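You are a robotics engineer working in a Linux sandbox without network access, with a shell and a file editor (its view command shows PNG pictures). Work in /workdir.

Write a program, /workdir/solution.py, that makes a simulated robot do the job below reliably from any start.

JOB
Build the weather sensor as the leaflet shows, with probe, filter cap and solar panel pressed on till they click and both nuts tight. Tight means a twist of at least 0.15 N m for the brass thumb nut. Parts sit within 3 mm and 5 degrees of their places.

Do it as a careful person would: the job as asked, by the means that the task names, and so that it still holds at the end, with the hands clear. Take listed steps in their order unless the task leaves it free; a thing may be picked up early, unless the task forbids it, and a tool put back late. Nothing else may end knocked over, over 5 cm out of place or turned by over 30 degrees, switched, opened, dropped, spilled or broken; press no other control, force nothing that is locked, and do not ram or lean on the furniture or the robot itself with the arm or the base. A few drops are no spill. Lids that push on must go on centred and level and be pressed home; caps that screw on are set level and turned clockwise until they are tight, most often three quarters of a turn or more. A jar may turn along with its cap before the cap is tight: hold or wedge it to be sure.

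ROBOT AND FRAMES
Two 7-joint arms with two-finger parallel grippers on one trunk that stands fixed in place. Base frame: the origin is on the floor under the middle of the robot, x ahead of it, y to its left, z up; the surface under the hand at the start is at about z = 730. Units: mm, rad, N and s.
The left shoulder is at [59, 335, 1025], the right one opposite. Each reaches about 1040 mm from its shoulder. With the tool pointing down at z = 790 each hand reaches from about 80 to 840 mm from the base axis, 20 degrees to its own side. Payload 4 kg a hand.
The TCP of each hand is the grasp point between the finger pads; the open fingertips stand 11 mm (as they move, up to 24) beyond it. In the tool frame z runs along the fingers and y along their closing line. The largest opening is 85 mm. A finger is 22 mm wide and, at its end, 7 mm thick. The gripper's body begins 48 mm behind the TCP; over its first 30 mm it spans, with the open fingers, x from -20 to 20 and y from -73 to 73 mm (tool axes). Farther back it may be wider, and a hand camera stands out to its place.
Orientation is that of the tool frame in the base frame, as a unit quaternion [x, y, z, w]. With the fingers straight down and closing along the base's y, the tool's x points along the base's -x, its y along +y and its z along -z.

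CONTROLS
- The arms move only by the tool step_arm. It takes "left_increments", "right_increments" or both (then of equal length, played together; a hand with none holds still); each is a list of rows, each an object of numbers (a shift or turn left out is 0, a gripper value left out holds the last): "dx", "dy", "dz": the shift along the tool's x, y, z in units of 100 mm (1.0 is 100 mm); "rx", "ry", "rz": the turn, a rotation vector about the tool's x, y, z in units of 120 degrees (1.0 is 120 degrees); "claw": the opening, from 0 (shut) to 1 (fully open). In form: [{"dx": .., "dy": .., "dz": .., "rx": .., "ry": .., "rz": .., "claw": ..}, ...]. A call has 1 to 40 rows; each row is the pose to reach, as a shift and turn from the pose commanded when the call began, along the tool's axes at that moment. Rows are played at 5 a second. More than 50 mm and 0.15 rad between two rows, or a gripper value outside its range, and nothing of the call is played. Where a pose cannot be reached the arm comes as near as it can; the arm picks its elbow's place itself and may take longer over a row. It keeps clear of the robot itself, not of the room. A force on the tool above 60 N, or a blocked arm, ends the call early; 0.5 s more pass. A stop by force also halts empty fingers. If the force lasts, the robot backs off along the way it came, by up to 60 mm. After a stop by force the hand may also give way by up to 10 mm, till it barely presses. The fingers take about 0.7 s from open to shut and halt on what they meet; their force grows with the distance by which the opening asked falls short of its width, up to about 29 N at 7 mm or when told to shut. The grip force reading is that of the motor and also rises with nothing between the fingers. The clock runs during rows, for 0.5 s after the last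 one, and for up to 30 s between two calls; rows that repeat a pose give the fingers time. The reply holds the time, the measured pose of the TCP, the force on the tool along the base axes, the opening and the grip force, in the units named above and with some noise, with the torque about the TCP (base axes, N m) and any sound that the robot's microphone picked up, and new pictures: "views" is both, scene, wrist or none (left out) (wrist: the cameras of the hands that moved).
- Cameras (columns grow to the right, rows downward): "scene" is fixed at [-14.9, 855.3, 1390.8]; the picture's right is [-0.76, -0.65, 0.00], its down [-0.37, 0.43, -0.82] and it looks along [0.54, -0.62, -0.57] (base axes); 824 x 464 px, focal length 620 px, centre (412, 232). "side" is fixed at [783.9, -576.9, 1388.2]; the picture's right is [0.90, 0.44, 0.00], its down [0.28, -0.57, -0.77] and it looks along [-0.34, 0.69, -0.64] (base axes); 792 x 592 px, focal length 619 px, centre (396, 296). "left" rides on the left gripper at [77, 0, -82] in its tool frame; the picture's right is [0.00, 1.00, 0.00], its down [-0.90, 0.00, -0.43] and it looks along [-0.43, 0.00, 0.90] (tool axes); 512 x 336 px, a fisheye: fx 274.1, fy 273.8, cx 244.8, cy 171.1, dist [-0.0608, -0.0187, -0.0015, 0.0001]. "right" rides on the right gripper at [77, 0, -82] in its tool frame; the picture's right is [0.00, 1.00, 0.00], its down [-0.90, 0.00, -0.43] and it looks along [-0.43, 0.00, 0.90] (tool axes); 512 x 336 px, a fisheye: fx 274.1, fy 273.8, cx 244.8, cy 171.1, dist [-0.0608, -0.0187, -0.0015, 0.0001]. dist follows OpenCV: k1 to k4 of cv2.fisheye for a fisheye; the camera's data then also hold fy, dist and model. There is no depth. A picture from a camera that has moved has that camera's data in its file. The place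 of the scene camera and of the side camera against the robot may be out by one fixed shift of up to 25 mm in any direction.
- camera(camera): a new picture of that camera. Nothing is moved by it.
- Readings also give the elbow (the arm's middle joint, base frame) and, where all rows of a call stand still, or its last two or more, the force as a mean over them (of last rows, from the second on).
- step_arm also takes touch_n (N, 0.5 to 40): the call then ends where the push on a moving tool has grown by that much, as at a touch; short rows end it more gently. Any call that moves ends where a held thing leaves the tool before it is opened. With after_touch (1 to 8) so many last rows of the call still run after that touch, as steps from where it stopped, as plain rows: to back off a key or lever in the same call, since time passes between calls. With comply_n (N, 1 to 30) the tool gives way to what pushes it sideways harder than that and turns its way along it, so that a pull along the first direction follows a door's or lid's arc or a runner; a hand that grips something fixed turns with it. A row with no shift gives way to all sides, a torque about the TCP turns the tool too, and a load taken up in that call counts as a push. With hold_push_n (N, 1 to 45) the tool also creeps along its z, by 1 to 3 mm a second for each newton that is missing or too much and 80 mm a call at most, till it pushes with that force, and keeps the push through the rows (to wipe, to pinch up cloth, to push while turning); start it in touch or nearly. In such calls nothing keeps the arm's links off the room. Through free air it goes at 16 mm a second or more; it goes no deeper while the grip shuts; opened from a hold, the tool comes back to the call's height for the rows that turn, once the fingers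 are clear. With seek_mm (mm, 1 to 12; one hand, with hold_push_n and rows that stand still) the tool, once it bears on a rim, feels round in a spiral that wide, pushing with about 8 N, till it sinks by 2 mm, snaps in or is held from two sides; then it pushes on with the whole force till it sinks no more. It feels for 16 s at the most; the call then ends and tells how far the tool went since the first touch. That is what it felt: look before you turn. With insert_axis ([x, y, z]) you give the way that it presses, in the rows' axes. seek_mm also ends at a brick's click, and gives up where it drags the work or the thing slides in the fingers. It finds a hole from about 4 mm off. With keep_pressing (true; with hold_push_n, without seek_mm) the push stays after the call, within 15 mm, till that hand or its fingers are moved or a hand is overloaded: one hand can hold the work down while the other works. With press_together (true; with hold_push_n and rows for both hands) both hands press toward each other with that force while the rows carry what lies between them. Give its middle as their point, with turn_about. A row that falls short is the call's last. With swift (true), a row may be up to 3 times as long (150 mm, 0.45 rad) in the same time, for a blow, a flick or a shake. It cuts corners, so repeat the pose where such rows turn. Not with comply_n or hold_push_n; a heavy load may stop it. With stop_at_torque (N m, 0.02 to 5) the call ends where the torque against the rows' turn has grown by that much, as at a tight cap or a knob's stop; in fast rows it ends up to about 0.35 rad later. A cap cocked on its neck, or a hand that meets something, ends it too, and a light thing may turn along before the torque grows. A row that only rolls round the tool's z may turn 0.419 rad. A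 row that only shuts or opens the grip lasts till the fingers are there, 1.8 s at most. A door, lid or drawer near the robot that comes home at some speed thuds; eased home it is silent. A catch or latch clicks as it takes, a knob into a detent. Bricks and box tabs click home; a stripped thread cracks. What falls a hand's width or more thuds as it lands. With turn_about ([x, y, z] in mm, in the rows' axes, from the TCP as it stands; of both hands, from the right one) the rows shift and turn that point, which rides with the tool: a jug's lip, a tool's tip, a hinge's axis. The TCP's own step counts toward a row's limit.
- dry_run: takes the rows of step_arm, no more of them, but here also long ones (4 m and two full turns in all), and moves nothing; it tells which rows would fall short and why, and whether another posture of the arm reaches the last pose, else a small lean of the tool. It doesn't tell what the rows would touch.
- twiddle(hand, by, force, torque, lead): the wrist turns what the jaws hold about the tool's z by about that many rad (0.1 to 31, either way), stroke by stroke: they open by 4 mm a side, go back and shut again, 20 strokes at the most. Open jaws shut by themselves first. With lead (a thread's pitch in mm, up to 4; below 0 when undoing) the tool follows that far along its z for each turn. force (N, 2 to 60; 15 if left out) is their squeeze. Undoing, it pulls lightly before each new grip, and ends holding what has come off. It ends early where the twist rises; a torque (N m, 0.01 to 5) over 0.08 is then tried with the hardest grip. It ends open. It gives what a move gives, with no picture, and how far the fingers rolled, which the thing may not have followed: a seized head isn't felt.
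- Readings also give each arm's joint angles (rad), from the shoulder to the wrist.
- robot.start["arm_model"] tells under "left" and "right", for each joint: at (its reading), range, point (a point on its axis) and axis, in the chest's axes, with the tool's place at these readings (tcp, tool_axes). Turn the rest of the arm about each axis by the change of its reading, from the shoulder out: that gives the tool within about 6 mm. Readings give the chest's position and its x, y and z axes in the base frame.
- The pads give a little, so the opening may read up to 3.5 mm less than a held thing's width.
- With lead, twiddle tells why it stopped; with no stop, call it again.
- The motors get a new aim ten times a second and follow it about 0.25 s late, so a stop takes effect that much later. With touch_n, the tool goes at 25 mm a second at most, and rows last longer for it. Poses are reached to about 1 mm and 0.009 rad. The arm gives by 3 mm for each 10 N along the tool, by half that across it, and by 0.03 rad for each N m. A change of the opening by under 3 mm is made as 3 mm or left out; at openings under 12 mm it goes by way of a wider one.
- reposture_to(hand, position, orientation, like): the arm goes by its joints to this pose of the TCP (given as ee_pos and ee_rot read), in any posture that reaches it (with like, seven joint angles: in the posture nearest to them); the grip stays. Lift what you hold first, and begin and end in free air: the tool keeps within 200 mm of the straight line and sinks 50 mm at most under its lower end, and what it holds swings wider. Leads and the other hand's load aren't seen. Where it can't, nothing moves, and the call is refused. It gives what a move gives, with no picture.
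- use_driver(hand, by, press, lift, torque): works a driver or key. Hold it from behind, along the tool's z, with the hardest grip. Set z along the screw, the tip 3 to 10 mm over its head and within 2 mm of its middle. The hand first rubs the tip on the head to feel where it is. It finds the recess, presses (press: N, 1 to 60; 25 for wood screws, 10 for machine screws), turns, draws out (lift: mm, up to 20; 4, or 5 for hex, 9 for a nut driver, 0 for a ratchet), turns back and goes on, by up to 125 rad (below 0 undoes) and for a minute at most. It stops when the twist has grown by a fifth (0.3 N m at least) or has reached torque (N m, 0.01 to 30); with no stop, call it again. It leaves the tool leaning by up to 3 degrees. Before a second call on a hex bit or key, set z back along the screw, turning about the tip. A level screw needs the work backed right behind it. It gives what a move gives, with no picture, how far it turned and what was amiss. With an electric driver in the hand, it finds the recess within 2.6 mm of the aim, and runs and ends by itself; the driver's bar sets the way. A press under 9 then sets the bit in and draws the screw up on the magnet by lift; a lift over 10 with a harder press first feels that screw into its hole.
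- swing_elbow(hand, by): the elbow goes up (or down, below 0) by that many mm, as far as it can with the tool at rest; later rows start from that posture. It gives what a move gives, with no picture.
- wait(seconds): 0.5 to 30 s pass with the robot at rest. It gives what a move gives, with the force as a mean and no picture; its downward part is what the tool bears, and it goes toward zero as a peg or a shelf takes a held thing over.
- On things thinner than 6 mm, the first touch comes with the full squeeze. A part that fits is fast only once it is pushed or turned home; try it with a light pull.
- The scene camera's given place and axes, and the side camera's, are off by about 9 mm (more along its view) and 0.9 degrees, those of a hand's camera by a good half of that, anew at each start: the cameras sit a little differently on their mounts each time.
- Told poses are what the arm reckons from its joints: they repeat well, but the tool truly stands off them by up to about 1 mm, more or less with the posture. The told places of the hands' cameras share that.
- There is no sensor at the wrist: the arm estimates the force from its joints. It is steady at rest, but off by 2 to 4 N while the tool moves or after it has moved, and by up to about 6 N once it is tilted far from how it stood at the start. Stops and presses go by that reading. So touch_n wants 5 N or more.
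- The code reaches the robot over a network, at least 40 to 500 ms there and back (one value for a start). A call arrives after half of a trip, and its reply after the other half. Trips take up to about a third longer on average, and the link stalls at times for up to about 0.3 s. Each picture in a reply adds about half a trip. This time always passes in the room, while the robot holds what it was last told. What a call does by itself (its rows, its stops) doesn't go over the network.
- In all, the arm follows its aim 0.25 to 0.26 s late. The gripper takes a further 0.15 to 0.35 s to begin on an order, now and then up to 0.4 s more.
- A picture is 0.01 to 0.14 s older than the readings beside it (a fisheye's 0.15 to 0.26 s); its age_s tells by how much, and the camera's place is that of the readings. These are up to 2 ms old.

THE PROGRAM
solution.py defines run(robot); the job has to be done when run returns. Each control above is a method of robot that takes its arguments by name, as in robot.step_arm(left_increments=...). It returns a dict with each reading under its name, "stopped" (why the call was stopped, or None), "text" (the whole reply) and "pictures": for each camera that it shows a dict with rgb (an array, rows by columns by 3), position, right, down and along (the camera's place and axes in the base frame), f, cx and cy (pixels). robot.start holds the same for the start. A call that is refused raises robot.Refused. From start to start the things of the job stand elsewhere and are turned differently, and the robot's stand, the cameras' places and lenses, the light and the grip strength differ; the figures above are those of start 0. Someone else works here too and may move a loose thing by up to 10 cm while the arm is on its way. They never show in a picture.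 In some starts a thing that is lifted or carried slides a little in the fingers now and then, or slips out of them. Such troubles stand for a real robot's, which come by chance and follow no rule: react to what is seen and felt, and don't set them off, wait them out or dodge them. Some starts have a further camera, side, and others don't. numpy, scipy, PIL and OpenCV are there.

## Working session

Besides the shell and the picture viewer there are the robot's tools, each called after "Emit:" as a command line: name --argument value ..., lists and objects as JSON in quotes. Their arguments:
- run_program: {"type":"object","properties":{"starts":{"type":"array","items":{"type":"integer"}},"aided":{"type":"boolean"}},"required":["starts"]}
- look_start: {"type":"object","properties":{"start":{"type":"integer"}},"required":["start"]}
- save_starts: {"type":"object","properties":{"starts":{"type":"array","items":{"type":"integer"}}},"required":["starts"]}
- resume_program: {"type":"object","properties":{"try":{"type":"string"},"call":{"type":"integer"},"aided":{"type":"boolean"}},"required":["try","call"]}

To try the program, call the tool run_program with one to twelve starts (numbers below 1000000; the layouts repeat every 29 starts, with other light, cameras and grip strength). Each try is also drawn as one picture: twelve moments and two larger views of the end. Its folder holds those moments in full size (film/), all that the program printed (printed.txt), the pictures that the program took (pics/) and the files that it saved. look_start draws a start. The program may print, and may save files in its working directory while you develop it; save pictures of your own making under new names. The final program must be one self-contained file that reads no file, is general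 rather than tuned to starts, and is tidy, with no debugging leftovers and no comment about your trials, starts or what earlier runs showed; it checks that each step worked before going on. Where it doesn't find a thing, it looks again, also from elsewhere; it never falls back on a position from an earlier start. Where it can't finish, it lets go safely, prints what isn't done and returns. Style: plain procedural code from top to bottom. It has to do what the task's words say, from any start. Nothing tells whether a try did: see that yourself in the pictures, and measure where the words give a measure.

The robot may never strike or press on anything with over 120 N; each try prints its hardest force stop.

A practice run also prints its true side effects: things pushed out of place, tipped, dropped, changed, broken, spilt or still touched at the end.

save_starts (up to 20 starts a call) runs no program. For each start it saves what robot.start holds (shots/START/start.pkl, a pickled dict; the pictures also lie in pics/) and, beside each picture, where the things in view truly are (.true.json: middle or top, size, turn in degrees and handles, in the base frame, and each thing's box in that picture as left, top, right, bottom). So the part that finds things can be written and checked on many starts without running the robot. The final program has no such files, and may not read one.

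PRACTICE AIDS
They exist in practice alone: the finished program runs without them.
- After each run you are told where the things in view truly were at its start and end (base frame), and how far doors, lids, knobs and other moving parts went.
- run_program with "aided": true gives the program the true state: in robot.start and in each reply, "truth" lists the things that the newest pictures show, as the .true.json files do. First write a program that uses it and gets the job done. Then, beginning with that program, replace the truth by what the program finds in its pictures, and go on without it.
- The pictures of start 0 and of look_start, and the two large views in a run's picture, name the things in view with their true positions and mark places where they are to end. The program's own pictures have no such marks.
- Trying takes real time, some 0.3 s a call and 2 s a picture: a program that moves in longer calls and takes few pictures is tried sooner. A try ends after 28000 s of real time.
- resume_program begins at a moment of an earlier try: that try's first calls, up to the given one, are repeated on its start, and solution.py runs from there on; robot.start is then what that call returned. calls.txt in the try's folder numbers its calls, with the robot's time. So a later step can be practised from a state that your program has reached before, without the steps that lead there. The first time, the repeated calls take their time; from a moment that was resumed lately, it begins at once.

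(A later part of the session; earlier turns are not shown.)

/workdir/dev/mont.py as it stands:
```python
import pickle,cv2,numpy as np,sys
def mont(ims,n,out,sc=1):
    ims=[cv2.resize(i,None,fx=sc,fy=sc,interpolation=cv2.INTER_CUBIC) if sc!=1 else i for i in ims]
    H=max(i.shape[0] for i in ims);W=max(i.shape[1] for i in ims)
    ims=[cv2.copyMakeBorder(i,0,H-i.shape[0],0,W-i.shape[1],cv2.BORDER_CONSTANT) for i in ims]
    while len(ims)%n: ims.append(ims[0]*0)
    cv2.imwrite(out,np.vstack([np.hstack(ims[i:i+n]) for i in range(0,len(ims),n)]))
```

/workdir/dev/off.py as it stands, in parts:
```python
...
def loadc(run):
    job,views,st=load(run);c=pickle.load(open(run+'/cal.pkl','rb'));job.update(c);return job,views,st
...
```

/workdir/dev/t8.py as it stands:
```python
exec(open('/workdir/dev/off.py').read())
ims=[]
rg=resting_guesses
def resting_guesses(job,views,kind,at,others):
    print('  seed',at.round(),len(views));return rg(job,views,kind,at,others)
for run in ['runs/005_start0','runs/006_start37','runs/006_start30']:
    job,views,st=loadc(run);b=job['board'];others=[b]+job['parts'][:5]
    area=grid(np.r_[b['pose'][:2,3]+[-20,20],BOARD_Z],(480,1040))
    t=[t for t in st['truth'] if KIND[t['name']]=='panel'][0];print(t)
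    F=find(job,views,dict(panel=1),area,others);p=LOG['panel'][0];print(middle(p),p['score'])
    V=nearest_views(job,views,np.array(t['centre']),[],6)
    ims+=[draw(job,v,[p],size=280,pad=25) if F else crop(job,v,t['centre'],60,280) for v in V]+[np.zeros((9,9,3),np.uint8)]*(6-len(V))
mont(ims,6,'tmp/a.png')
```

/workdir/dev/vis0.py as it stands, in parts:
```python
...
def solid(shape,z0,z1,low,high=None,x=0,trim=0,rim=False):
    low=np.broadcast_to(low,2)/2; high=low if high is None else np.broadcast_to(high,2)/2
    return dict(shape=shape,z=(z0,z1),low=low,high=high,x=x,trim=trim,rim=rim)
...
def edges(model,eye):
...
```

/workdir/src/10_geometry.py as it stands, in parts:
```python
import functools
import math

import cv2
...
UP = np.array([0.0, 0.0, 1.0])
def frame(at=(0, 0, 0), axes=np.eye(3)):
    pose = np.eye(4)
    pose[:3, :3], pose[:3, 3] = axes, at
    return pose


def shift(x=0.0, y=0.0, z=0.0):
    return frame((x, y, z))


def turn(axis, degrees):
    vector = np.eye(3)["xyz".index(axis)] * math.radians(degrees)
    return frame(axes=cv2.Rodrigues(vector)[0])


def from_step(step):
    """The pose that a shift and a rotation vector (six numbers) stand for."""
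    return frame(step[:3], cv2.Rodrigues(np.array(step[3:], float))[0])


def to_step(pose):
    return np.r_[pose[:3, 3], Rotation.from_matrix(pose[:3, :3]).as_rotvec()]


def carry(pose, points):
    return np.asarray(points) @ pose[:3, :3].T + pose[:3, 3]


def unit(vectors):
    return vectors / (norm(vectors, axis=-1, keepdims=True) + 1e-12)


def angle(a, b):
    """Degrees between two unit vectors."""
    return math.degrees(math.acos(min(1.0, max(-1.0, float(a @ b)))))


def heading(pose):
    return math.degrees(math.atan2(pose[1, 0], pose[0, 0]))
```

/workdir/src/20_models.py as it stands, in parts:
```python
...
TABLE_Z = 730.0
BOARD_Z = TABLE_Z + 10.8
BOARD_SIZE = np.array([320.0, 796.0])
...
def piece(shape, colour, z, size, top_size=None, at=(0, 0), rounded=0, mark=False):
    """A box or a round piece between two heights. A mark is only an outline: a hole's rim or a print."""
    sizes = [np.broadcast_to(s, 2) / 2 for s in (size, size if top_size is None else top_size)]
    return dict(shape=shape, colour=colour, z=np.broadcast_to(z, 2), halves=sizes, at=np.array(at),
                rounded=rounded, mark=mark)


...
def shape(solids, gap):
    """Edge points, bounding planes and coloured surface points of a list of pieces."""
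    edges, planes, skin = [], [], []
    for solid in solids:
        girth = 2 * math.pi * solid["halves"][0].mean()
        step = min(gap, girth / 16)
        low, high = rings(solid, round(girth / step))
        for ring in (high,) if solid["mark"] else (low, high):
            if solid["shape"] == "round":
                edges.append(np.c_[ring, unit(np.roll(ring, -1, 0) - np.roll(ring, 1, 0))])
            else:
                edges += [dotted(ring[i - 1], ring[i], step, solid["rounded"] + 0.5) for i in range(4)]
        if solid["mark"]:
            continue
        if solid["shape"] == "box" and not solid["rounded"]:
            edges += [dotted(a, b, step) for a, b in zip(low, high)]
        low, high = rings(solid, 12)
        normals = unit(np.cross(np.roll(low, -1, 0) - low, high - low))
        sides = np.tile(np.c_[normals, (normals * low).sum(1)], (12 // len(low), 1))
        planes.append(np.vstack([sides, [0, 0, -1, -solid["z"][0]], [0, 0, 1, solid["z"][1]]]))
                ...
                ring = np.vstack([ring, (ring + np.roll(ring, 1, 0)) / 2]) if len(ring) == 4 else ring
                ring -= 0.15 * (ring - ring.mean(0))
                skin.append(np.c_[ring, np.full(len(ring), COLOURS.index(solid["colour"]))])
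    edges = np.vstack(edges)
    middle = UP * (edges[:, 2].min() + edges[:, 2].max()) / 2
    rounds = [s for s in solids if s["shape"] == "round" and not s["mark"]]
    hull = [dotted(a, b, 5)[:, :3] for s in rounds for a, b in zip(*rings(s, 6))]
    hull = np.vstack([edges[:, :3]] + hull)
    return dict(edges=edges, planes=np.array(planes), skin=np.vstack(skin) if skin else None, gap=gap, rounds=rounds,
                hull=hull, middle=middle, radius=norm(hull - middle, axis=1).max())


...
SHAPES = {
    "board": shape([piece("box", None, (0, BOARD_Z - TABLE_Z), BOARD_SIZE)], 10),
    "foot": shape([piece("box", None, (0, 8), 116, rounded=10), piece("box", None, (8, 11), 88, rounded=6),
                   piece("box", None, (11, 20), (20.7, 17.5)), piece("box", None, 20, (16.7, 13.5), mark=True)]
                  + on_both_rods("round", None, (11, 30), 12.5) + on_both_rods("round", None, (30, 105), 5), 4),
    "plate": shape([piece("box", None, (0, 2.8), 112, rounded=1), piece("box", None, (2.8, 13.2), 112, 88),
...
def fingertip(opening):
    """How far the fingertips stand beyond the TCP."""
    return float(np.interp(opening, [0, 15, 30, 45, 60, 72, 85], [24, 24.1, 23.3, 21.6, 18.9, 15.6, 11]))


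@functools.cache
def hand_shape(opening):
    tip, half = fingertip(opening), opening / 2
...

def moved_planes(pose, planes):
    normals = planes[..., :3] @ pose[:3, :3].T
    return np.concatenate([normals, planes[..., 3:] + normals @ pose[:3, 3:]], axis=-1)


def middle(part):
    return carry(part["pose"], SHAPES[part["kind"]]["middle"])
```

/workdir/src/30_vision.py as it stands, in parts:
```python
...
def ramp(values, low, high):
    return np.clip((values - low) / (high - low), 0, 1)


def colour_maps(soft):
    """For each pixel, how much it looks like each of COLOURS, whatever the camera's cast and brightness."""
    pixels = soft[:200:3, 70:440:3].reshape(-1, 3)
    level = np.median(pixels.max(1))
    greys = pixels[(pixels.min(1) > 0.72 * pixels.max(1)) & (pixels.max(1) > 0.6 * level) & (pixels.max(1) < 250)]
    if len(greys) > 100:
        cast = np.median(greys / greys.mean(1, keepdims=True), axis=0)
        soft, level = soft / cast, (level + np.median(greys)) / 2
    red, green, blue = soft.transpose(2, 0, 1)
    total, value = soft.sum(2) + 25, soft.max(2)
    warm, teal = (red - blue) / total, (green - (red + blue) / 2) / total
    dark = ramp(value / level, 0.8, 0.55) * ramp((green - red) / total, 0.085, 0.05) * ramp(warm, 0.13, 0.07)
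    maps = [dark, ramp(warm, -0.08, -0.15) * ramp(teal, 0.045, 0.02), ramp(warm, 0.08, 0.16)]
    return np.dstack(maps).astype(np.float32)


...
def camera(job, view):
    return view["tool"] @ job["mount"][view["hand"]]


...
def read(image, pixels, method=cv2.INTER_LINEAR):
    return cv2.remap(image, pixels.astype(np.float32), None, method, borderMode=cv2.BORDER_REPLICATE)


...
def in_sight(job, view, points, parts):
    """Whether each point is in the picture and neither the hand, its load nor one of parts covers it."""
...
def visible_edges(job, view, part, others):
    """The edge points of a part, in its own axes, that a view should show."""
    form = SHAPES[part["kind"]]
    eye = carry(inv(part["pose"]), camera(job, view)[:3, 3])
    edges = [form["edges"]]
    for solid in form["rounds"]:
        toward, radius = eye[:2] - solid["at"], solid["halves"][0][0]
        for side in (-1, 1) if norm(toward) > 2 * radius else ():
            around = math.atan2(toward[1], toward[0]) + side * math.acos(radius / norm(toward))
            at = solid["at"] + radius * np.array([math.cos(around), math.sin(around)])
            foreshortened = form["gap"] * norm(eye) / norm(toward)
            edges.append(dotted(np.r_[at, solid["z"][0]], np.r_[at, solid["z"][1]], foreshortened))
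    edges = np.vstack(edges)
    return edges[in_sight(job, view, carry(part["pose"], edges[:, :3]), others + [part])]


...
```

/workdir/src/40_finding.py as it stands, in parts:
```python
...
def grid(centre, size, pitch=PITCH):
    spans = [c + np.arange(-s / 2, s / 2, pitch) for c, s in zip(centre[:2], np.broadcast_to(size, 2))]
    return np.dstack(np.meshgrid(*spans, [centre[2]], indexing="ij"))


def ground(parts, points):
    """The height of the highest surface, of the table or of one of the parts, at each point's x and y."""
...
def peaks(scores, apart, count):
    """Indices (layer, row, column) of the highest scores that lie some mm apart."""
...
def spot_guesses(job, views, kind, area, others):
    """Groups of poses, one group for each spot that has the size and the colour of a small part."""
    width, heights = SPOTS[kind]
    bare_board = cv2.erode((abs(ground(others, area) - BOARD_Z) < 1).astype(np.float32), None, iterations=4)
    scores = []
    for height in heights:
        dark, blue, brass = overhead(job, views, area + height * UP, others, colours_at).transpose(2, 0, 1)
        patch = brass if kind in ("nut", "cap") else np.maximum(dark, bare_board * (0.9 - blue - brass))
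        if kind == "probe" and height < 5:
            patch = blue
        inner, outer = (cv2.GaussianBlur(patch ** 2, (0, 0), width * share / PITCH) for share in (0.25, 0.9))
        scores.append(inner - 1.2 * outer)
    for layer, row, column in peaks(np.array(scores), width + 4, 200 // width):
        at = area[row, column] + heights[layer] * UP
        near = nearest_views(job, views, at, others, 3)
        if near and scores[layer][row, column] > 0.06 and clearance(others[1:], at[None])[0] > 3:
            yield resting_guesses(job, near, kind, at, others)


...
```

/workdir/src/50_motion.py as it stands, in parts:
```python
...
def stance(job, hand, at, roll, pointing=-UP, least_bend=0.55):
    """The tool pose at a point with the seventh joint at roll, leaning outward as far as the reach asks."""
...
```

View /workdir/tmp/a.png

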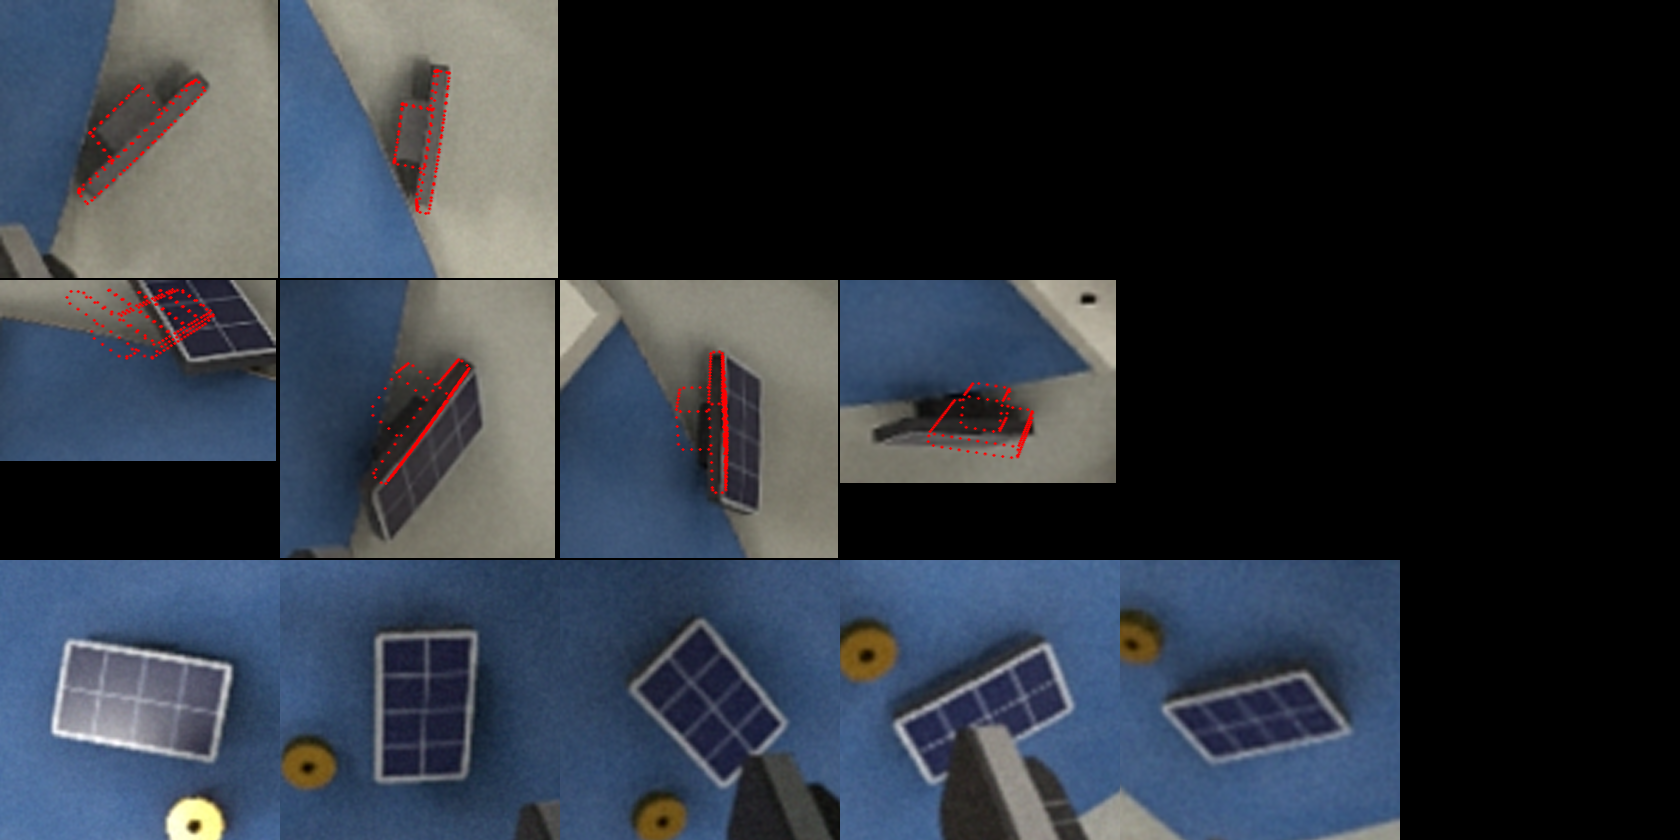

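```bash
cd /workdir && python - <<'E'
s=open('src/20_models.py').read()
s=s.replace("edges, planes, skin = [], [], []","edges, marks, planes, skin = [], [np.zeros((0, 6))], [], []")
s=s.replace('''        for ring in (high,) if solid["mark"] else (low, high):
            if solid["shape"] == "round":
                edges.append(np.c_[ring, unit(np.roll(ring, -1, 0) - np.roll(ring, 1, 0))])
            else:
                edges += [''','''        lines = marks if solid["mark"] else edges
        for ring in (high,) if solid["mark"] else (low, high):
            if solid["shape"] == "round":
                lines.append(np.c_[ring, unit(np.roll(ring, -1, 0) - np.roll(ring, 1, 0))])
            else:
                lines += [''')
s=s.replace('''    return dict(edges=edges, planes=np.array(planes), skin=np.vstack(skin) if skin else None, gap=gap, rounds=rounds,
                hull''','''    return dict(edges=edges, marks=np.vstack(marks), planes=np.array(planes), skin=np.vstack(skin) if skin else None,
                gap=gap, rounds=rounds, hull''')
open('src/20_models.py','w').write(s)
s=open('src/30_vision.py').read()
s=s.replace('''    edges = [form["edges"]]
''','''    edges = [form["edges"], form["marks"][abs(unit(eye - form["marks"][:, :3])[:, 2]) > 0.3]]
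''')
s=s.replace("    maps = [dark, ramp(warm, -0.08, -0.15) * ramp(teal, 0.045, 0.02), ramp(warm, 0.08, 0.16)]\n    return np.dstack(maps).astype(np.float32)",
"    sky = ramp(warm, -0.08, -0.15) * ramp(teal, 0.045, 0.02) * ramp((green - red) / total, 0.015, 0.04)\n    return np.dstack([dark, sky, ramp(warm, 0.08, 0.16)]).astype(np.float32)")
open('src/30_vision.py','w').write(s)
s=open('src/40_finding.py').read()
s=s.replace("np.maximum(dark, bare_board * (0.9 - blue - brass))","np.maximum(dark, bare_board * (1 + dark - blue - brass) / 2)")
s=s.replace("200 // width","5 + 180 // width")
open('src/40_finding.py','w').write(s)
E
python dev/t8.py
cat > dev/t9.py <<'E'
exec(open('/workdir/dev/off.py').read())
job,views,st=loadc('runs/006_start30')
class R:start=st
job['robot']=R
ims=[]
SETS=[(('right',[(-110,-300,2.4,0),(-110,-110,2.2,0),(0,-200,1.2,0),(0,-140,0.3,.3),(0,-310,0,.3)]),('left',[(-110,330,2.4,0),(-110,60,2.2,0),(0,190,1.2,0),(0,40,0.3,.3),(0,330,0,.3)])),
(('right',[(-150,-330,2.4,0),(-150,-130,2.3,0),(-40,-220,1.4,0),(60,-270,0.9,.2),(20,-120,0.1,.3),(20,-340,-0.2,.3)]),('left',[(-150,420,2.5,0),(-150,240,2.4,0),(-150,60,2.2,0),(20,220,1.2,0),(20,60,0.2,.3),(20,280,0,.3),(-40,440,0,.2)]))]
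for S in SETS:
 for B in ([621,35,930],[721,235,930]):
  B=np.array(B);area=grid(np.r_[B[:2]+[-20,20],BOARD_Z+8],(480,1040),4);n=0
  for h,V in S:
    for u,v,roll,lean in V:
        vw=dict(views[0],hand=h,tool=stance(job,h,B+[u,v,0],roll,unit(np.array([lean,0,-1]))))
        n=n+in_sight(job,vw,area.reshape(-1,3),[]).reshape(area.shape[:2])*(norm(area-camera(job,vw)[:3,3],axis=2)<430)
  im=np.array([[0,0,0],[0,0,255],[0,160,255],[0,200,0],[255,255,255]],np.uint8)[np.minimum(n,4)]
  cv2.rectangle(im,(25,25),(224,105),(255,0,0));ims.append(im)
mont(ims,2,'tmp/b.png',2)
E
python dev/t9.py
```

```text
{'name': 'solar panel', 'centre': [805.0, -133.0, 744.0], 'size': [40.0, 70.0, 22.0], 'yaw': -40.0, 'tilt': 51, 'foot_top_z': [721.0, 766.0]}
  seed [ 796. -111.  761.] 2
  seed [816. 297. 761.] 3
  seed [ 792. -151.  744.] 3
  seed [824.  -9. 744.] 3
  seed [786.  29. 744.] 3
  seed [538. 213. 744.] 3
  seed [526. -59. 744.] 3
  seed [782. 367. 744.] 3
  seed [590. -31. 744.] 3
[ 805.70458345 -134.35136318  739.47788282] 0.3053334362086073
{'name': 'solar panel', 'centre': [797.0, -188.0, 747.0], 'size': [40.0, 70.0, 22.0], 'yaw': 123.0, 'tilt': 25, 'foot_top_z': [720.0, 774.0]}
  seed [ 787. -195.  761.] 3
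  seed [ 795. -155.  761.] 3
  seed [829. 245. 761.] 3
  seed [825. -61. 744.] 3
  seed [789. -23. 744.] 3
  seed [651. 137. 744.] 3
  seed [711. 173. 744.] 3
  seed [503.  -5. 744.] 3
  seed [ 537. -223.  744.] 3
[ 797.48119281 -188.70460533  745.46629643] 0.34565802013449587
{'name': 'solar panel', 'centre': [713.0, -240.0, 752.0], 'size': [40.0, 70.0, 22.0], 'yaw': -5.0, 'tilt': 0, 'foot_top_z': [741.0, 763.0]}
  seed [889. 227. 761.] 3
  seed [ 889. -119.  744.] 3
  seed [ 715. -221.  761.] 3
[ 713.00788576 -238.85834362  751.78310053] 0.5567843284092153
```

View /workdir/tmp/b.png

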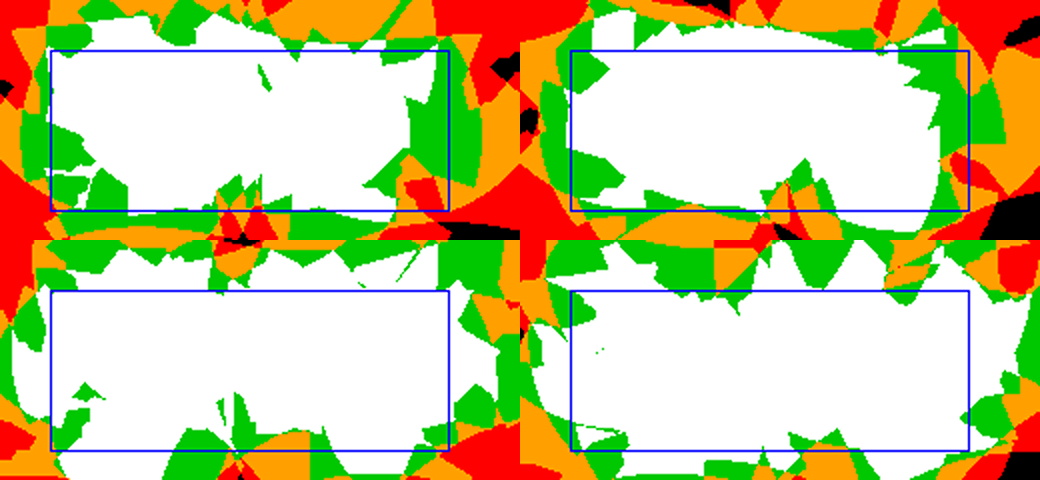

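```bash
cd /workdir && cat > src/50_motion.py <<'E'
# ---------------------------------------------------------------- the arms

HANDS = {"left": 1, "right": -1}
OTHER = {"left": "right", "right": "left"}
UPPER_ARM, FOREARM, WRIST_TO_TCP = 420.8, 314.4, 309.5
TRAVEL_Z = TABLE_Z + 185


def shoulder(job, hand):
    points = np.array(job["start"]["arm_model"][hand]["point"])
    return np.r_[points[0, :2], points[1, 2]] + job["start"]["chest position"]


def arm_frame(job, hand, at, pointing):
    """With the elbow up: the first six joint angles, and the tool's axes where the seventh is zero."""
    wrist = at - WRIST_TO_TCP * pointing - shoulder(job, hand)
    span, bearing = norm(wrist), math.atan2(wrist[1], wrist[0])
    bend = math.acos(max(-1, min(1, (span ** 2 - UPPER_ARM ** 2 - FOREARM ** 2) / (2 * UPPER_ARM * FOREARM))))
    dip = math.acos(wrist[2] / span) - math.atan2(FOREARM * math.sin(bend), UPPER_ARM + FOREARM * math.cos(bend))
    forearm = turn("z", math.degrees(bearing)) @ turn("y", math.degrees(dip + bend))
    x, y, z = pointing @ forearm[:3, :3]
    twist, flex = math.atan(y / (x + 1e-12)), math.copysign(math.atan2(math.hypot(x, y), z), x)
    axes = forearm @ turn("z", math.degrees(twist)) @ turn("y", math.degrees(flex)) @ turn("z", 180)
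    return [-HANDS[hand] * bearing, dip, 0.0, bend, HANDS[hand] * twist, flex], axes


def posture(job, hand, tool):
    joints, axes = arm_frame(job, hand, tool[:3, 3], tool[:3, 2])
    return np.array(joints + [HANDS[hand] * math.radians(heading(axes.T @ tool))])


def stance(job, hand, at, roll, pointing=-UP):
    """The tool pose at a point with the seventh joint at roll, leaning outward as far as the reach asks."""
    at = np.array(at, float)
    outward = unit((at - shoulder(job, hand)) * [1, 1, 0])
    for lean in np.arange(0, 1.2, 0.01):
        joints, axes = arm_frame(job, hand, at, unit(pointing + lean * outward))
        if joints[3] >= 0.55:
            break
    return frame(at) @ axes @ turn("z", HANDS[hand] * math.degrees(roll))


def rest_place(job, hand):
    return shoulder(job, hand) + [320, 110 * HANDS[hand], -10]


def strain(job, hand, tool):
    """How awkward a tool pose is for an arm; infinite where it is out of reach or too near the resting hand."""
    _, _, _, bend, twist, flex, roll = posture(job, hand, tool)
    apart = norm((carry(tool, np.outer([0, -150, -310], UP)) - rest_place(job, OTHER[hand]))[:, :2], axis=1).min()
    if not (0.42 < bend < 2.4 and abs(flex) < 1.9 and abs(roll) < 2.6 and apart > 230):
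        return math.inf
    return 8 * max(0, 0.7 - bend) + 2 * max(0, abs(roll) - 1.8) + 0.1 * abs(roll) + abs(twist) + 8 * max(0, 0.3 - abs(flex))


def tool_pose(job, hand):
    reply = job["reply"]
    return frame(reply[hand + "_ee_pos"], Rotation.from_quat(reply[hand + "_ee_rot"]).as_matrix())


def play(job, hand, poses, opening=None, **options):
    """Send the tool through poses, one row each, and keep track of the pose that is commanded."""
    rows = []
    for pose in poses:
        step = to_step(inv(job["aim"][hand]) @ pose) / np.repeat([100, math.radians(120)], 3)
        rows.append(dict(zip(("dx", "dy", "dz", "rx", "ry", "rz"), step.tolist())))
    if opening is not None:
        rows[0]["claw"] = float(np.clip(opening / 85, 0, 1))
    reply = job["reply"] = job["robot"].step_arm(**{hand + "_increments": rows}, **options)
    reached = tool_pose(job, hand)
    off = to_step(inv(poses[-1]) @ reached)
    if reply["stopped"] and "on the row's line" in reply["text"]:
        line = between(job["aim"][hand], poses[-1], 0.1)
        reached = min(line, key=lambda pose: norm(pose[:3, 3] - reached[:3, 3]))
    elif not (reply["stopped"] or norm(off[:3]) > 2.5 or norm(off[3:]) > 0.02 or "out of reach" in reply["text"]):
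        reached = poses[-1]
    job["aim"][hand] = reached
    return reply


def between(start, end, pace):
    """Poses along a straight line, the end included, that are no further apart than a row may be."""
    step = to_step(inv(start) @ end)
    count = max(1, math.ceil(norm(step[:3]) / pace), math.ceil(norm(step[3:]) / 0.145))
    return [start @ from_step(step * (i + 1) / count) for i in range(count)]


def move(job, hand, goal, pace=35.0, rest=0, **options):
    """Move in a straight line, by pace mm a row, and stand still for some rows."""
    pace = max(pace, norm(goal[:3, 3] - job["aim"][hand][:3, 3]) / (39 - rest))
    return play(job, hand, between(job["aim"][hand], goal, pace) + [goal] * rest, **options)


def unhindered(reply):
    if reply["stopped"]:
        raise RuntimeError(f"a move was stopped: {reply['stopped']}")
    return reply


def move_exactly(job, hand, goal):
    """Move to a pose close by, and correct the aim by what the arm misses it."""
    for _ in range(3):
        unhindered(move(job, hand, goal @ inv(tool_pose(job, hand)) @ job["aim"][hand], pace=15, rest=1))
        off = to_step(inv(goal) @ tool_pose(job, hand))
        if norm(off[:2]) < 0.2 and abs(off[5]) < 0.006:
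            break


def reposture(job, hand, goal):
    job["reply"] = job["robot"].reposture_to(
        hand=hand, position=goal[:3, 3].tolist(), orientation=Rotation.from_matrix(goal[:3, :3]).as_quat().tolist(),
        like=posture(job, hand, goal).tolist())
    job["aim"][hand] = tool_pose(job, hand) if job["reply"]["stopped"] else goal
    return job["reply"]


def aloft(job, hand, tool):
    """A tool pose raised clear of everything on the table, and drawn in if the reach asks for that."""
    wrist = carry(tool, -WRIST_TO_TCP * UP) - shoulder(job, hand)
    height = max(wrist[2], TRAVEL_Z + WRIST_TO_TCP - shoulder(job, hand)[2])
    drawn_in = min(1, math.sqrt(720 ** 2 - height ** 2) / norm(wrist[:2]))
    return frame(np.r_[wrist[:2] * drawn_in, height] - wrist) @ tool


def travel(job, hand, goal, **options):
    """Go up, across by the joints, and down to goal."""
    raised = aloft(job, hand, job["aim"][hand])
    if raised[2, 3] > job["aim"][hand][2, 3] + 10:
        unhindered(move(job, hand, raised))
    unhindered(reposture(job, hand, aloft(job, hand, goal)))
    return unhindered(move(job, hand, goal, **options))


def park(job, hand):
    """Take a hand out of the way, unless it is there."""
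    if norm(job["aim"][hand][:3, 3] - rest_place(job, hand)) > 10:
        travel(job, hand, stance(job, hand, rest_place(job, hand), 0.8))


E
cat > src/60_planning.py <<'E'
# ---------------------------------------------------------------- choosing how to hold a part

ROUND = ("probe", "cap", "spacer", "nut")
KEYED = ("foot", "probe", "plate", "roof", "panel")
# The width between the fingers when they close along the part's y and along its x, and how low on it they reach.
HOLDS = {"foot": (17.5, 20.7, 12.5), "plate": (61, 45, 14.5), "roof": (34.7, 22.7, 15), "panel": (70, 40, 11),
         "probe": (16, 16, 15), "cap": (16, 16, 5), "spacer": (12.5, 12.5, 9), "nut": (22.8, 22.8, 7)}


def spread(hold):
    """The opening with which the fingers come down around a part."""
    return min(85, round(hold["width"] + (12 if hold["width"] < 30 else 14)))


@functools.cache
def holds(kind):
    """The ways to hold a part. Grip is the tool's pose in the part's axes; lean is about the closing line."""
    top, found = 2 * SHAPES[kind]["middle"][2], []
    deep = HOLDS[kind][2]
    leans, lows, sideways = (10, 20, 30, 40), (deep,), (0,)
    if kind in ROUND:
        leans = (10, 20, 30, 38, 52, 60, 90) + ((120, 128, 142, 150) if kind in ("nut", "cap") else ())
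        lows, sideways = (deep, max(deep + 3, 11), 1.5), (0, -3, 3, -6, 6)
    if kind == "panel":
        leans, lows, sideways = (15, 30, 38, 52, 60, 128, 142), (deep, 3), (0, -8, 8)
    band = np.arange(*{"nut": (4, 14), "probe": (10, 32)}.get(kind, (0, top)), 0.5)
    for lean, low, side in itertools.product((0, *leans, *np.negative(leans)), lows, sideways):
        above = low + 11 * abs(math.sin(math.radians(lean)))
        tip = shift(side, 0, above if abs(lean) <= 90 else top - above) @ turn("y", 180 + lean)
        on_pad = carry(inv(tip), np.outer(band, UP))
        covered = 0.5 * ((on_pad[:, 2] < 0) & (abs(on_pad[:, 0]) < 11)).sum()
        cost = abs(lean) / 15 + abs(side) / 3 + (low != deep) + max(0, 8 - covered)
        for yaw in range(0, 360, 15 if kind in ROUND else 90) if covered > 2.5 else ():
            width = HOLDS[kind][yaw % 180 != 0]
            found.append(dict(grip=turn("z", yaw) @ tip @ shift(z=-fingertip(width)), width=width, cost=cost, yaw=yaw,
                              lean=lean, square=lean == 0 and side == 0 and low >= deep))
    return sorted(found, key=lambda hold: hold["cost"])


def relief(job, without):
    """Maps of the height of all that a hand must keep off, widened by nothing, by a little and by more."""
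    board = job["board"]["pose"][:3, 3]
    area = grid(board, (900, 1400), 1.0)
    heights = ground([part for part in scene(job) if part is not without], area)
    behind = (area - board)[..., 0] - BOARD_SIZE[0] / 2
    backdrop = (behind > 0) & ((area - board)[..., 1] > -215)
    heights = np.where(backdrop, np.maximum(heights, TABLE_Z + np.minimum(3 * behind, 330)), heights).astype(np.float32)
    discs = [cv2.getStructuringElement(cv2.MORPH_ELLIPSE, (size, size)) for size in (3, 7, 17)]
    return area[0, 0], np.dstack([cv2.dilate(heights, disc) for disc in discs])


def crowding(heights, points):
    """How closely the things of a relief stand around the points; infinite where they would touch."""
    corner, maps = heights
    cells = np.clip((points - corner)[:, :2].round().astype(int), 0, np.array(maps.shape[:2]) - 1)
    touches = (maps[cells[:, 0], cells[:, 1]] > points[:, 2:] - 0.1).any(0)
    return math.inf if touches[0] else 3 * touches[1] + 1.5 * touches[2]


def effort(job, heights, hand, hold, pose, rise):
    """The cost of bringing a hand down from rise mm above to hold a part at a pose."""
    tool = pose @ hold["grip"]
    cost = crowding(heights, carry(tool, hand_points(spread(hold))))
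    if cost < math.inf:
        cost += max(strain(job, hand, tool), strain(job, hand, shift(z=rise) @ tool))
    return cost


def levelled(part):
    """A round part's pose, spun so that its y axis is level; a spacer's with either end on top."""
    pose, kind = part["pose"], part["kind"]
    if kind in ROUND and abs(pose[2, 2]) < 0.995:
        pose = pose @ turn("z", math.degrees(math.atan2(pose[2, 1], pose[2, 0])))
    ends = [pose, pose @ shift(z=18) @ turn("x", 180)] if kind == "spacer" else [pose]
    return [end for end in ends if kind != "spacer" or end[2, 2] > -0.3]


def free_spots(job, heights, part):
    """Places on the board, in easy reach of the building hand, where a part can be set down and taken again."""
    radius = norm(SHAPES[part["kind"]]["hull"][:, :2], axis=1).max()
    corner, maps = heights
    to_edge = cv2.distanceTransform((abs(maps[..., 0] - BOARD_Z) < 2).astype(np.uint8), cv2.DIST_L2, 5)[::10, ::10]
    to_thing = cv2.distanceTransform((maps[..., 0] < BOARD_Z + 2).astype(np.uint8), cv2.DIST_L2, 5)[::10, ::10]
    places = corner[:2] + 10 * np.dstack(np.indices(to_edge.shape))
    reach = norm(places - shoulder(job, job["builder"])[:2], axis=2)
    scores = (3 * np.minimum(to_thing, max(60, radius + 12)) - 0.3 * norm(places - middle(part)[:2], axis=2)
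              - 3 * np.maximum(0, reach - (630 if part["kind"] == "foot" else 670)))
    scores = np.where(to_edge > max(0.9 * radius, 35), scores + 1000, -1)
    return [places[row, column] for _, row, column in peaks(scores[None], 12, 4) if scores[row, column] > 0]


def plan(job, part, seat):
    """The best hand, hold and goal for a part: its seat if one grip gets it there, or else a better place to lie."""
    kind, heights = part["kind"], relief(job, part)
    picks = [dict(hand=hand, hold=hold, pose=pose, cost=hold["cost"] + effort(job, heights, hand, hold, pose, 60))
             for pose in levelled(part) for hold in holds(kind) if abs((pose @ hold["grip"])[2, 1]) < 0.22
             and (pose @ hold["grip"])[2, 2] < -0.45 for hand in HANDS]
    picks = sorted((pick for pick in picks if pick["cost"] < math.inf), key=lambda pick: pick["cost"])
    yaws = [turn("z", yaw) for yaw in range(0, 360, 15)]
    standing = [shift(*spot, BOARD_Z) @ yaw for spot in free_spots(job, heights, part) for yaw in yaws[::2]]
    half = SHAPES[kind]["hull"][:, 0].max()
    lying = [pose @ shift(z=half) @ turn("y", 90) @ frame(-SHAPES[kind]["middle"]) for pose in standing]
    for purpose, goals in (("seat", [] if seat is None else [seat @ yaw for yaw in yaws[::12 if kind in KEYED else 1]]),
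                           ("stand", standing), ("lie", lying)):
        best = dict(cost=math.inf)
        for pick in [pick for pick in picks if serves(job, kind, pick, purpose)][:40]:
            hand, hold = pick["hand"], pick["hold"]
            for index, goal in enumerate(goals if pick["cost"] < best["cost"] else []):
                for spin in (-hold["yaw"], 180 - hold["yaw"]) if purpose == "lie" else (0,):
                    pose = goal @ turn("z", spin)
                    cost = pick["cost"] + effort(job, heights, hand, hold, shift(z=1.5) @ pose, 100 if purpose == "seat" else 50)
                    if cost < best["cost"]:
                        cost += 0.3 * norm(to_step(inv(pick["pose"]) @ pose)[3:])
                        cost += 0 if purpose == "seat" else index // 12 + handiness(job, kind, pose)
                        best = min(best, dict(pick, cost=cost, goal=pose, purpose=purpose), key=lambda way: way["cost"])
        if best["cost"] < math.inf:
            return best
    return None


def serves(job, kind, pick, purpose):
    hold = pick["hold"]
    if purpose == "seat":
        return pick["hand"] == job["builder"] and hold["square"] and (kind != "nut" or hold["cost"] < 2)
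    return abs(hold["lean"]) <= 60 if purpose == "stand" else abs(hold["lean"]) > 45


def handiness(job, kind, pose):
    """The cost of how a part is turned for the next grip: keyed ones by the wrist's roll, lying ones top inward."""
    outward = unit((pose[:3, 3] - shoulder(job, job["builder"])) * [1, 1, 0])
    if pose[2, 2] < 0.5:
        return 5 * (1 + pose[:3, 2] @ outward)
    return 0.5 * (1 - abs(pose[:3, 0] @ outward)) if kind in KEYED else 0


E
python - <<'E'
s=open('/workdir/src/10_geometry.py').read()
s=s.replace('import functools\n','import functools\nimport itertools\n');open('/workdir/src/10_geometry.py','w').write(s)
s=open('/workdir/src/20_models.py').read()
a=s.index('@functools.cache\ndef hand_shape');b=s.index('def moved_planes')
s=s[:a]+'''def hand_pieces(opening):
    """The gripper in the tool's axes; the last piece is its camera."""
    tip, half = fingertip(opening), opening / 2
    solids = [piece("box", None, (-100, -48), (40, 152)), piece("box", None, (-150, -80), (108, 90), at=(-8, 0)),
              piece("round", None, (-310, -150), 110)]
    for side in (-1, 1):
        solids += [piece("box", None, (tip - 8, tip), (22, 7), at=(0, side * (half + 3.5))),
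                   piece("box", None, (tip - 38, tip - 8), (22, 13), at=(0, side * (half + 6.5))),
                   piece("box", None, (-48, tip - 38), (34, 36), at=(0, side * (half + 18)))]
    return solids + [piece("box", None, (-130, -79), (46, 50), at=(82, 0))]


@functools.cache
def hand_shape(opening):
    return shape(hand_pieces(opening), 12)


@functools.cache
def hand_points(opening):
    """Points all over the side of the gripper that faces the work, and over what the fingers sweep as they shut."""
    points = [hand_shape(opening)["hull"]]
    for solid in hand_pieces(opening) + hand_pieces(max(0, opening - 11))[3:9:3]:
        gap = 3 if solid["z"][1] > -10 else 5.5
        spans = [at + np.linspace(-half, half, math.ceil(2 * half / gap) + 1)
                 for at, half in zip(solid["at"], solid["halves"][1])]
        if solid["shape"] == "box":
            points.append(np.array(list(itertools.product(*spans, solid["z"][1:]))))
    return np.vstack(points)


'''+s[b:]
open('/workdir/src/20_models.py','w').write(s)
E
cat > dev/t10.py <<'E'
exec(open('/workdir/dev/off.py').read())
def scene(job): return [job['board']]+job['parts']
for run in sorted(glob.glob('runs/00[56]_*'))[int(sys.argv[1])::2]:
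    job,views,st=loadc(run);job['start']=st;job['builder']='left';print(run,end=' ')
    for p in job['parts']:
        if p['pose'][2,2]>.997 and p['kind']!='plate':p['pose']=shift(*p['pose'][:2,3],BOARD_Z if p['pose'][2,3]>735 else TABLE_Z)@turn('z',heading(p['pose']))
    F=job['parts'][0]['pose'];t=time.time()
    for p in job['parts'][1:]:
        seat=F@dict(probe=shift(z=11),cap=shift(z=43),plate=shift(z=18.8),spacer=shift(34,0,32),roof=shift(z=78.6),nut=shift(34,0,92),panel=shift(z=92))[p['kind']]
        w=plan(job,p,seat)
        tl=angle(p['pose'][:3,2],UP)
        if w is None:print('[%s t%.0f NONE %s]'%(p['kind'],tl,middle(p).round()),end=' ')
        elif w['purpose']!='seat' or w['cost']>5:print('[%s t%.0f %s %s L%d c%.1f]'%(p['kind'],tl,w['hand'][0],w['purpose'],w['hold']['lean'],w['cost']),end=' ')
    print('%.0fs'%(time.time()-t))
E
python dev/t10.py 0 > tmp/o1.txt & python dev/t10.py 1; wait; cat tmp/o1.txt
```

```text
runs/006_start30 [roof t0 r stand L10 c1.7] [nut t0 r stand L0 c1.1] [nut t0 r stand L0 c1.1] [cap t95 r lie L90 c9.2] [spacer t0 l seat L0 c5.4] [spacer t0 r stand L0 c0.0] 46s
runs/006_start34 [panel t0 r stand L15 c1.6] [spacer t89 r stand L60 c8.7] [spacer t0 r stand L30 c3.3] 56s
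runs/006_start38 [roof t0 l stand L10 c3.3] [panel t0 r stand L0 c0.3] [spacer t0 l stand L30 c4.6] [spacer t0 r stand L0 c0.0] [spacer t0 r stand L10 c1.8] [spacer t0 r stand L0 c0.1] 66s
runs/006_start42 [panel t0 r stand L0 c0.4] [nut t33 l seat L0 c5.8] 72s
runs/006_start49 [roof t0 r stand L10 c1.1] [panel t0 r stand L15 c1.5] [nut t0 r stand L0 c1.0] [nut t178 r lie L-120 c17.3] [cap t92 l lie L-120 c16.7] [spacer t0 l seat L0 c5.0] [spacer t89 r stand L-30 c9.1] [spacer t0 l stand L52 c5.8] 51s
runs/006_start55 [roof t0 l stand L10 c1.3] [panel t0 r stand L0 c0.2] [nut t55 r stand L-20 c5.6] [spacer t0 r stand L0 c0.0] [spacer t0 r stand L0 c0.0] 64s
runs/005_start0 [panel t52 NONE [ 807. -135.  738.]] 56s
runs/006_start32 [roof t0 r stand L20 c3.6] [panel t0 r stand L0 c0.6] [nut t0 r stand L0 c1.1] [cap t0 r stand L0 c0.0] [spacer t0 r stand L0 c0.0] 66s
runs/006_start37 [roof t0 r stand L10 c0.9] [panel t49 NONE [ 787. -170.  750.]] [nut t0 l seat L0 c6.1] [spacer t0 r stand L0 c0.0] 68s
runs/006_start41 [roof t0 l stand L20 c3.7] [plate t1 l stand L20 c6.4] [panel t0 r stand L15 c2.0] [nut t7 l stand L0 c4.2] [spacer t0 l stand L10 c1.9] [spacer t0 r stand L0 c0.0] [spacer t0 r stand L0 c1.1] [spacer t0 l stand L10 c1.8] 69s
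runs/006_start45 [roof t0 r stand L10 c1.1] [panel t0 r stand L60 c7.8] [nut t0 r stand L0 c1.0] [probe t92 l lie L-90 c6.1] [spacer t0 l stand L20 c2.5] 60s
runs/006_start50 [roof t0 r stand L10 c1.1] [panel t0 r stand L15 c3.1] [cap t89 l stand L52 c7.0] [probe t89 l lie L-90 c6.1] [spacer t0 r stand L10 c5.5] 55s
runs/006_start57 [roof t0 r stand L10 c2.0] [plate t0 l stand L10 c3.6] [panel t0 r stand L15 c1.2] [cap t0 r stand L0 c0.1] [probe t91 l stand L-52 c9.5] [spacer t92 l stand L-30 c7.9] [spacer t90 r stand L60 c8.6] [spacer t64 NONE [877. 297. 749.]] 47s
```

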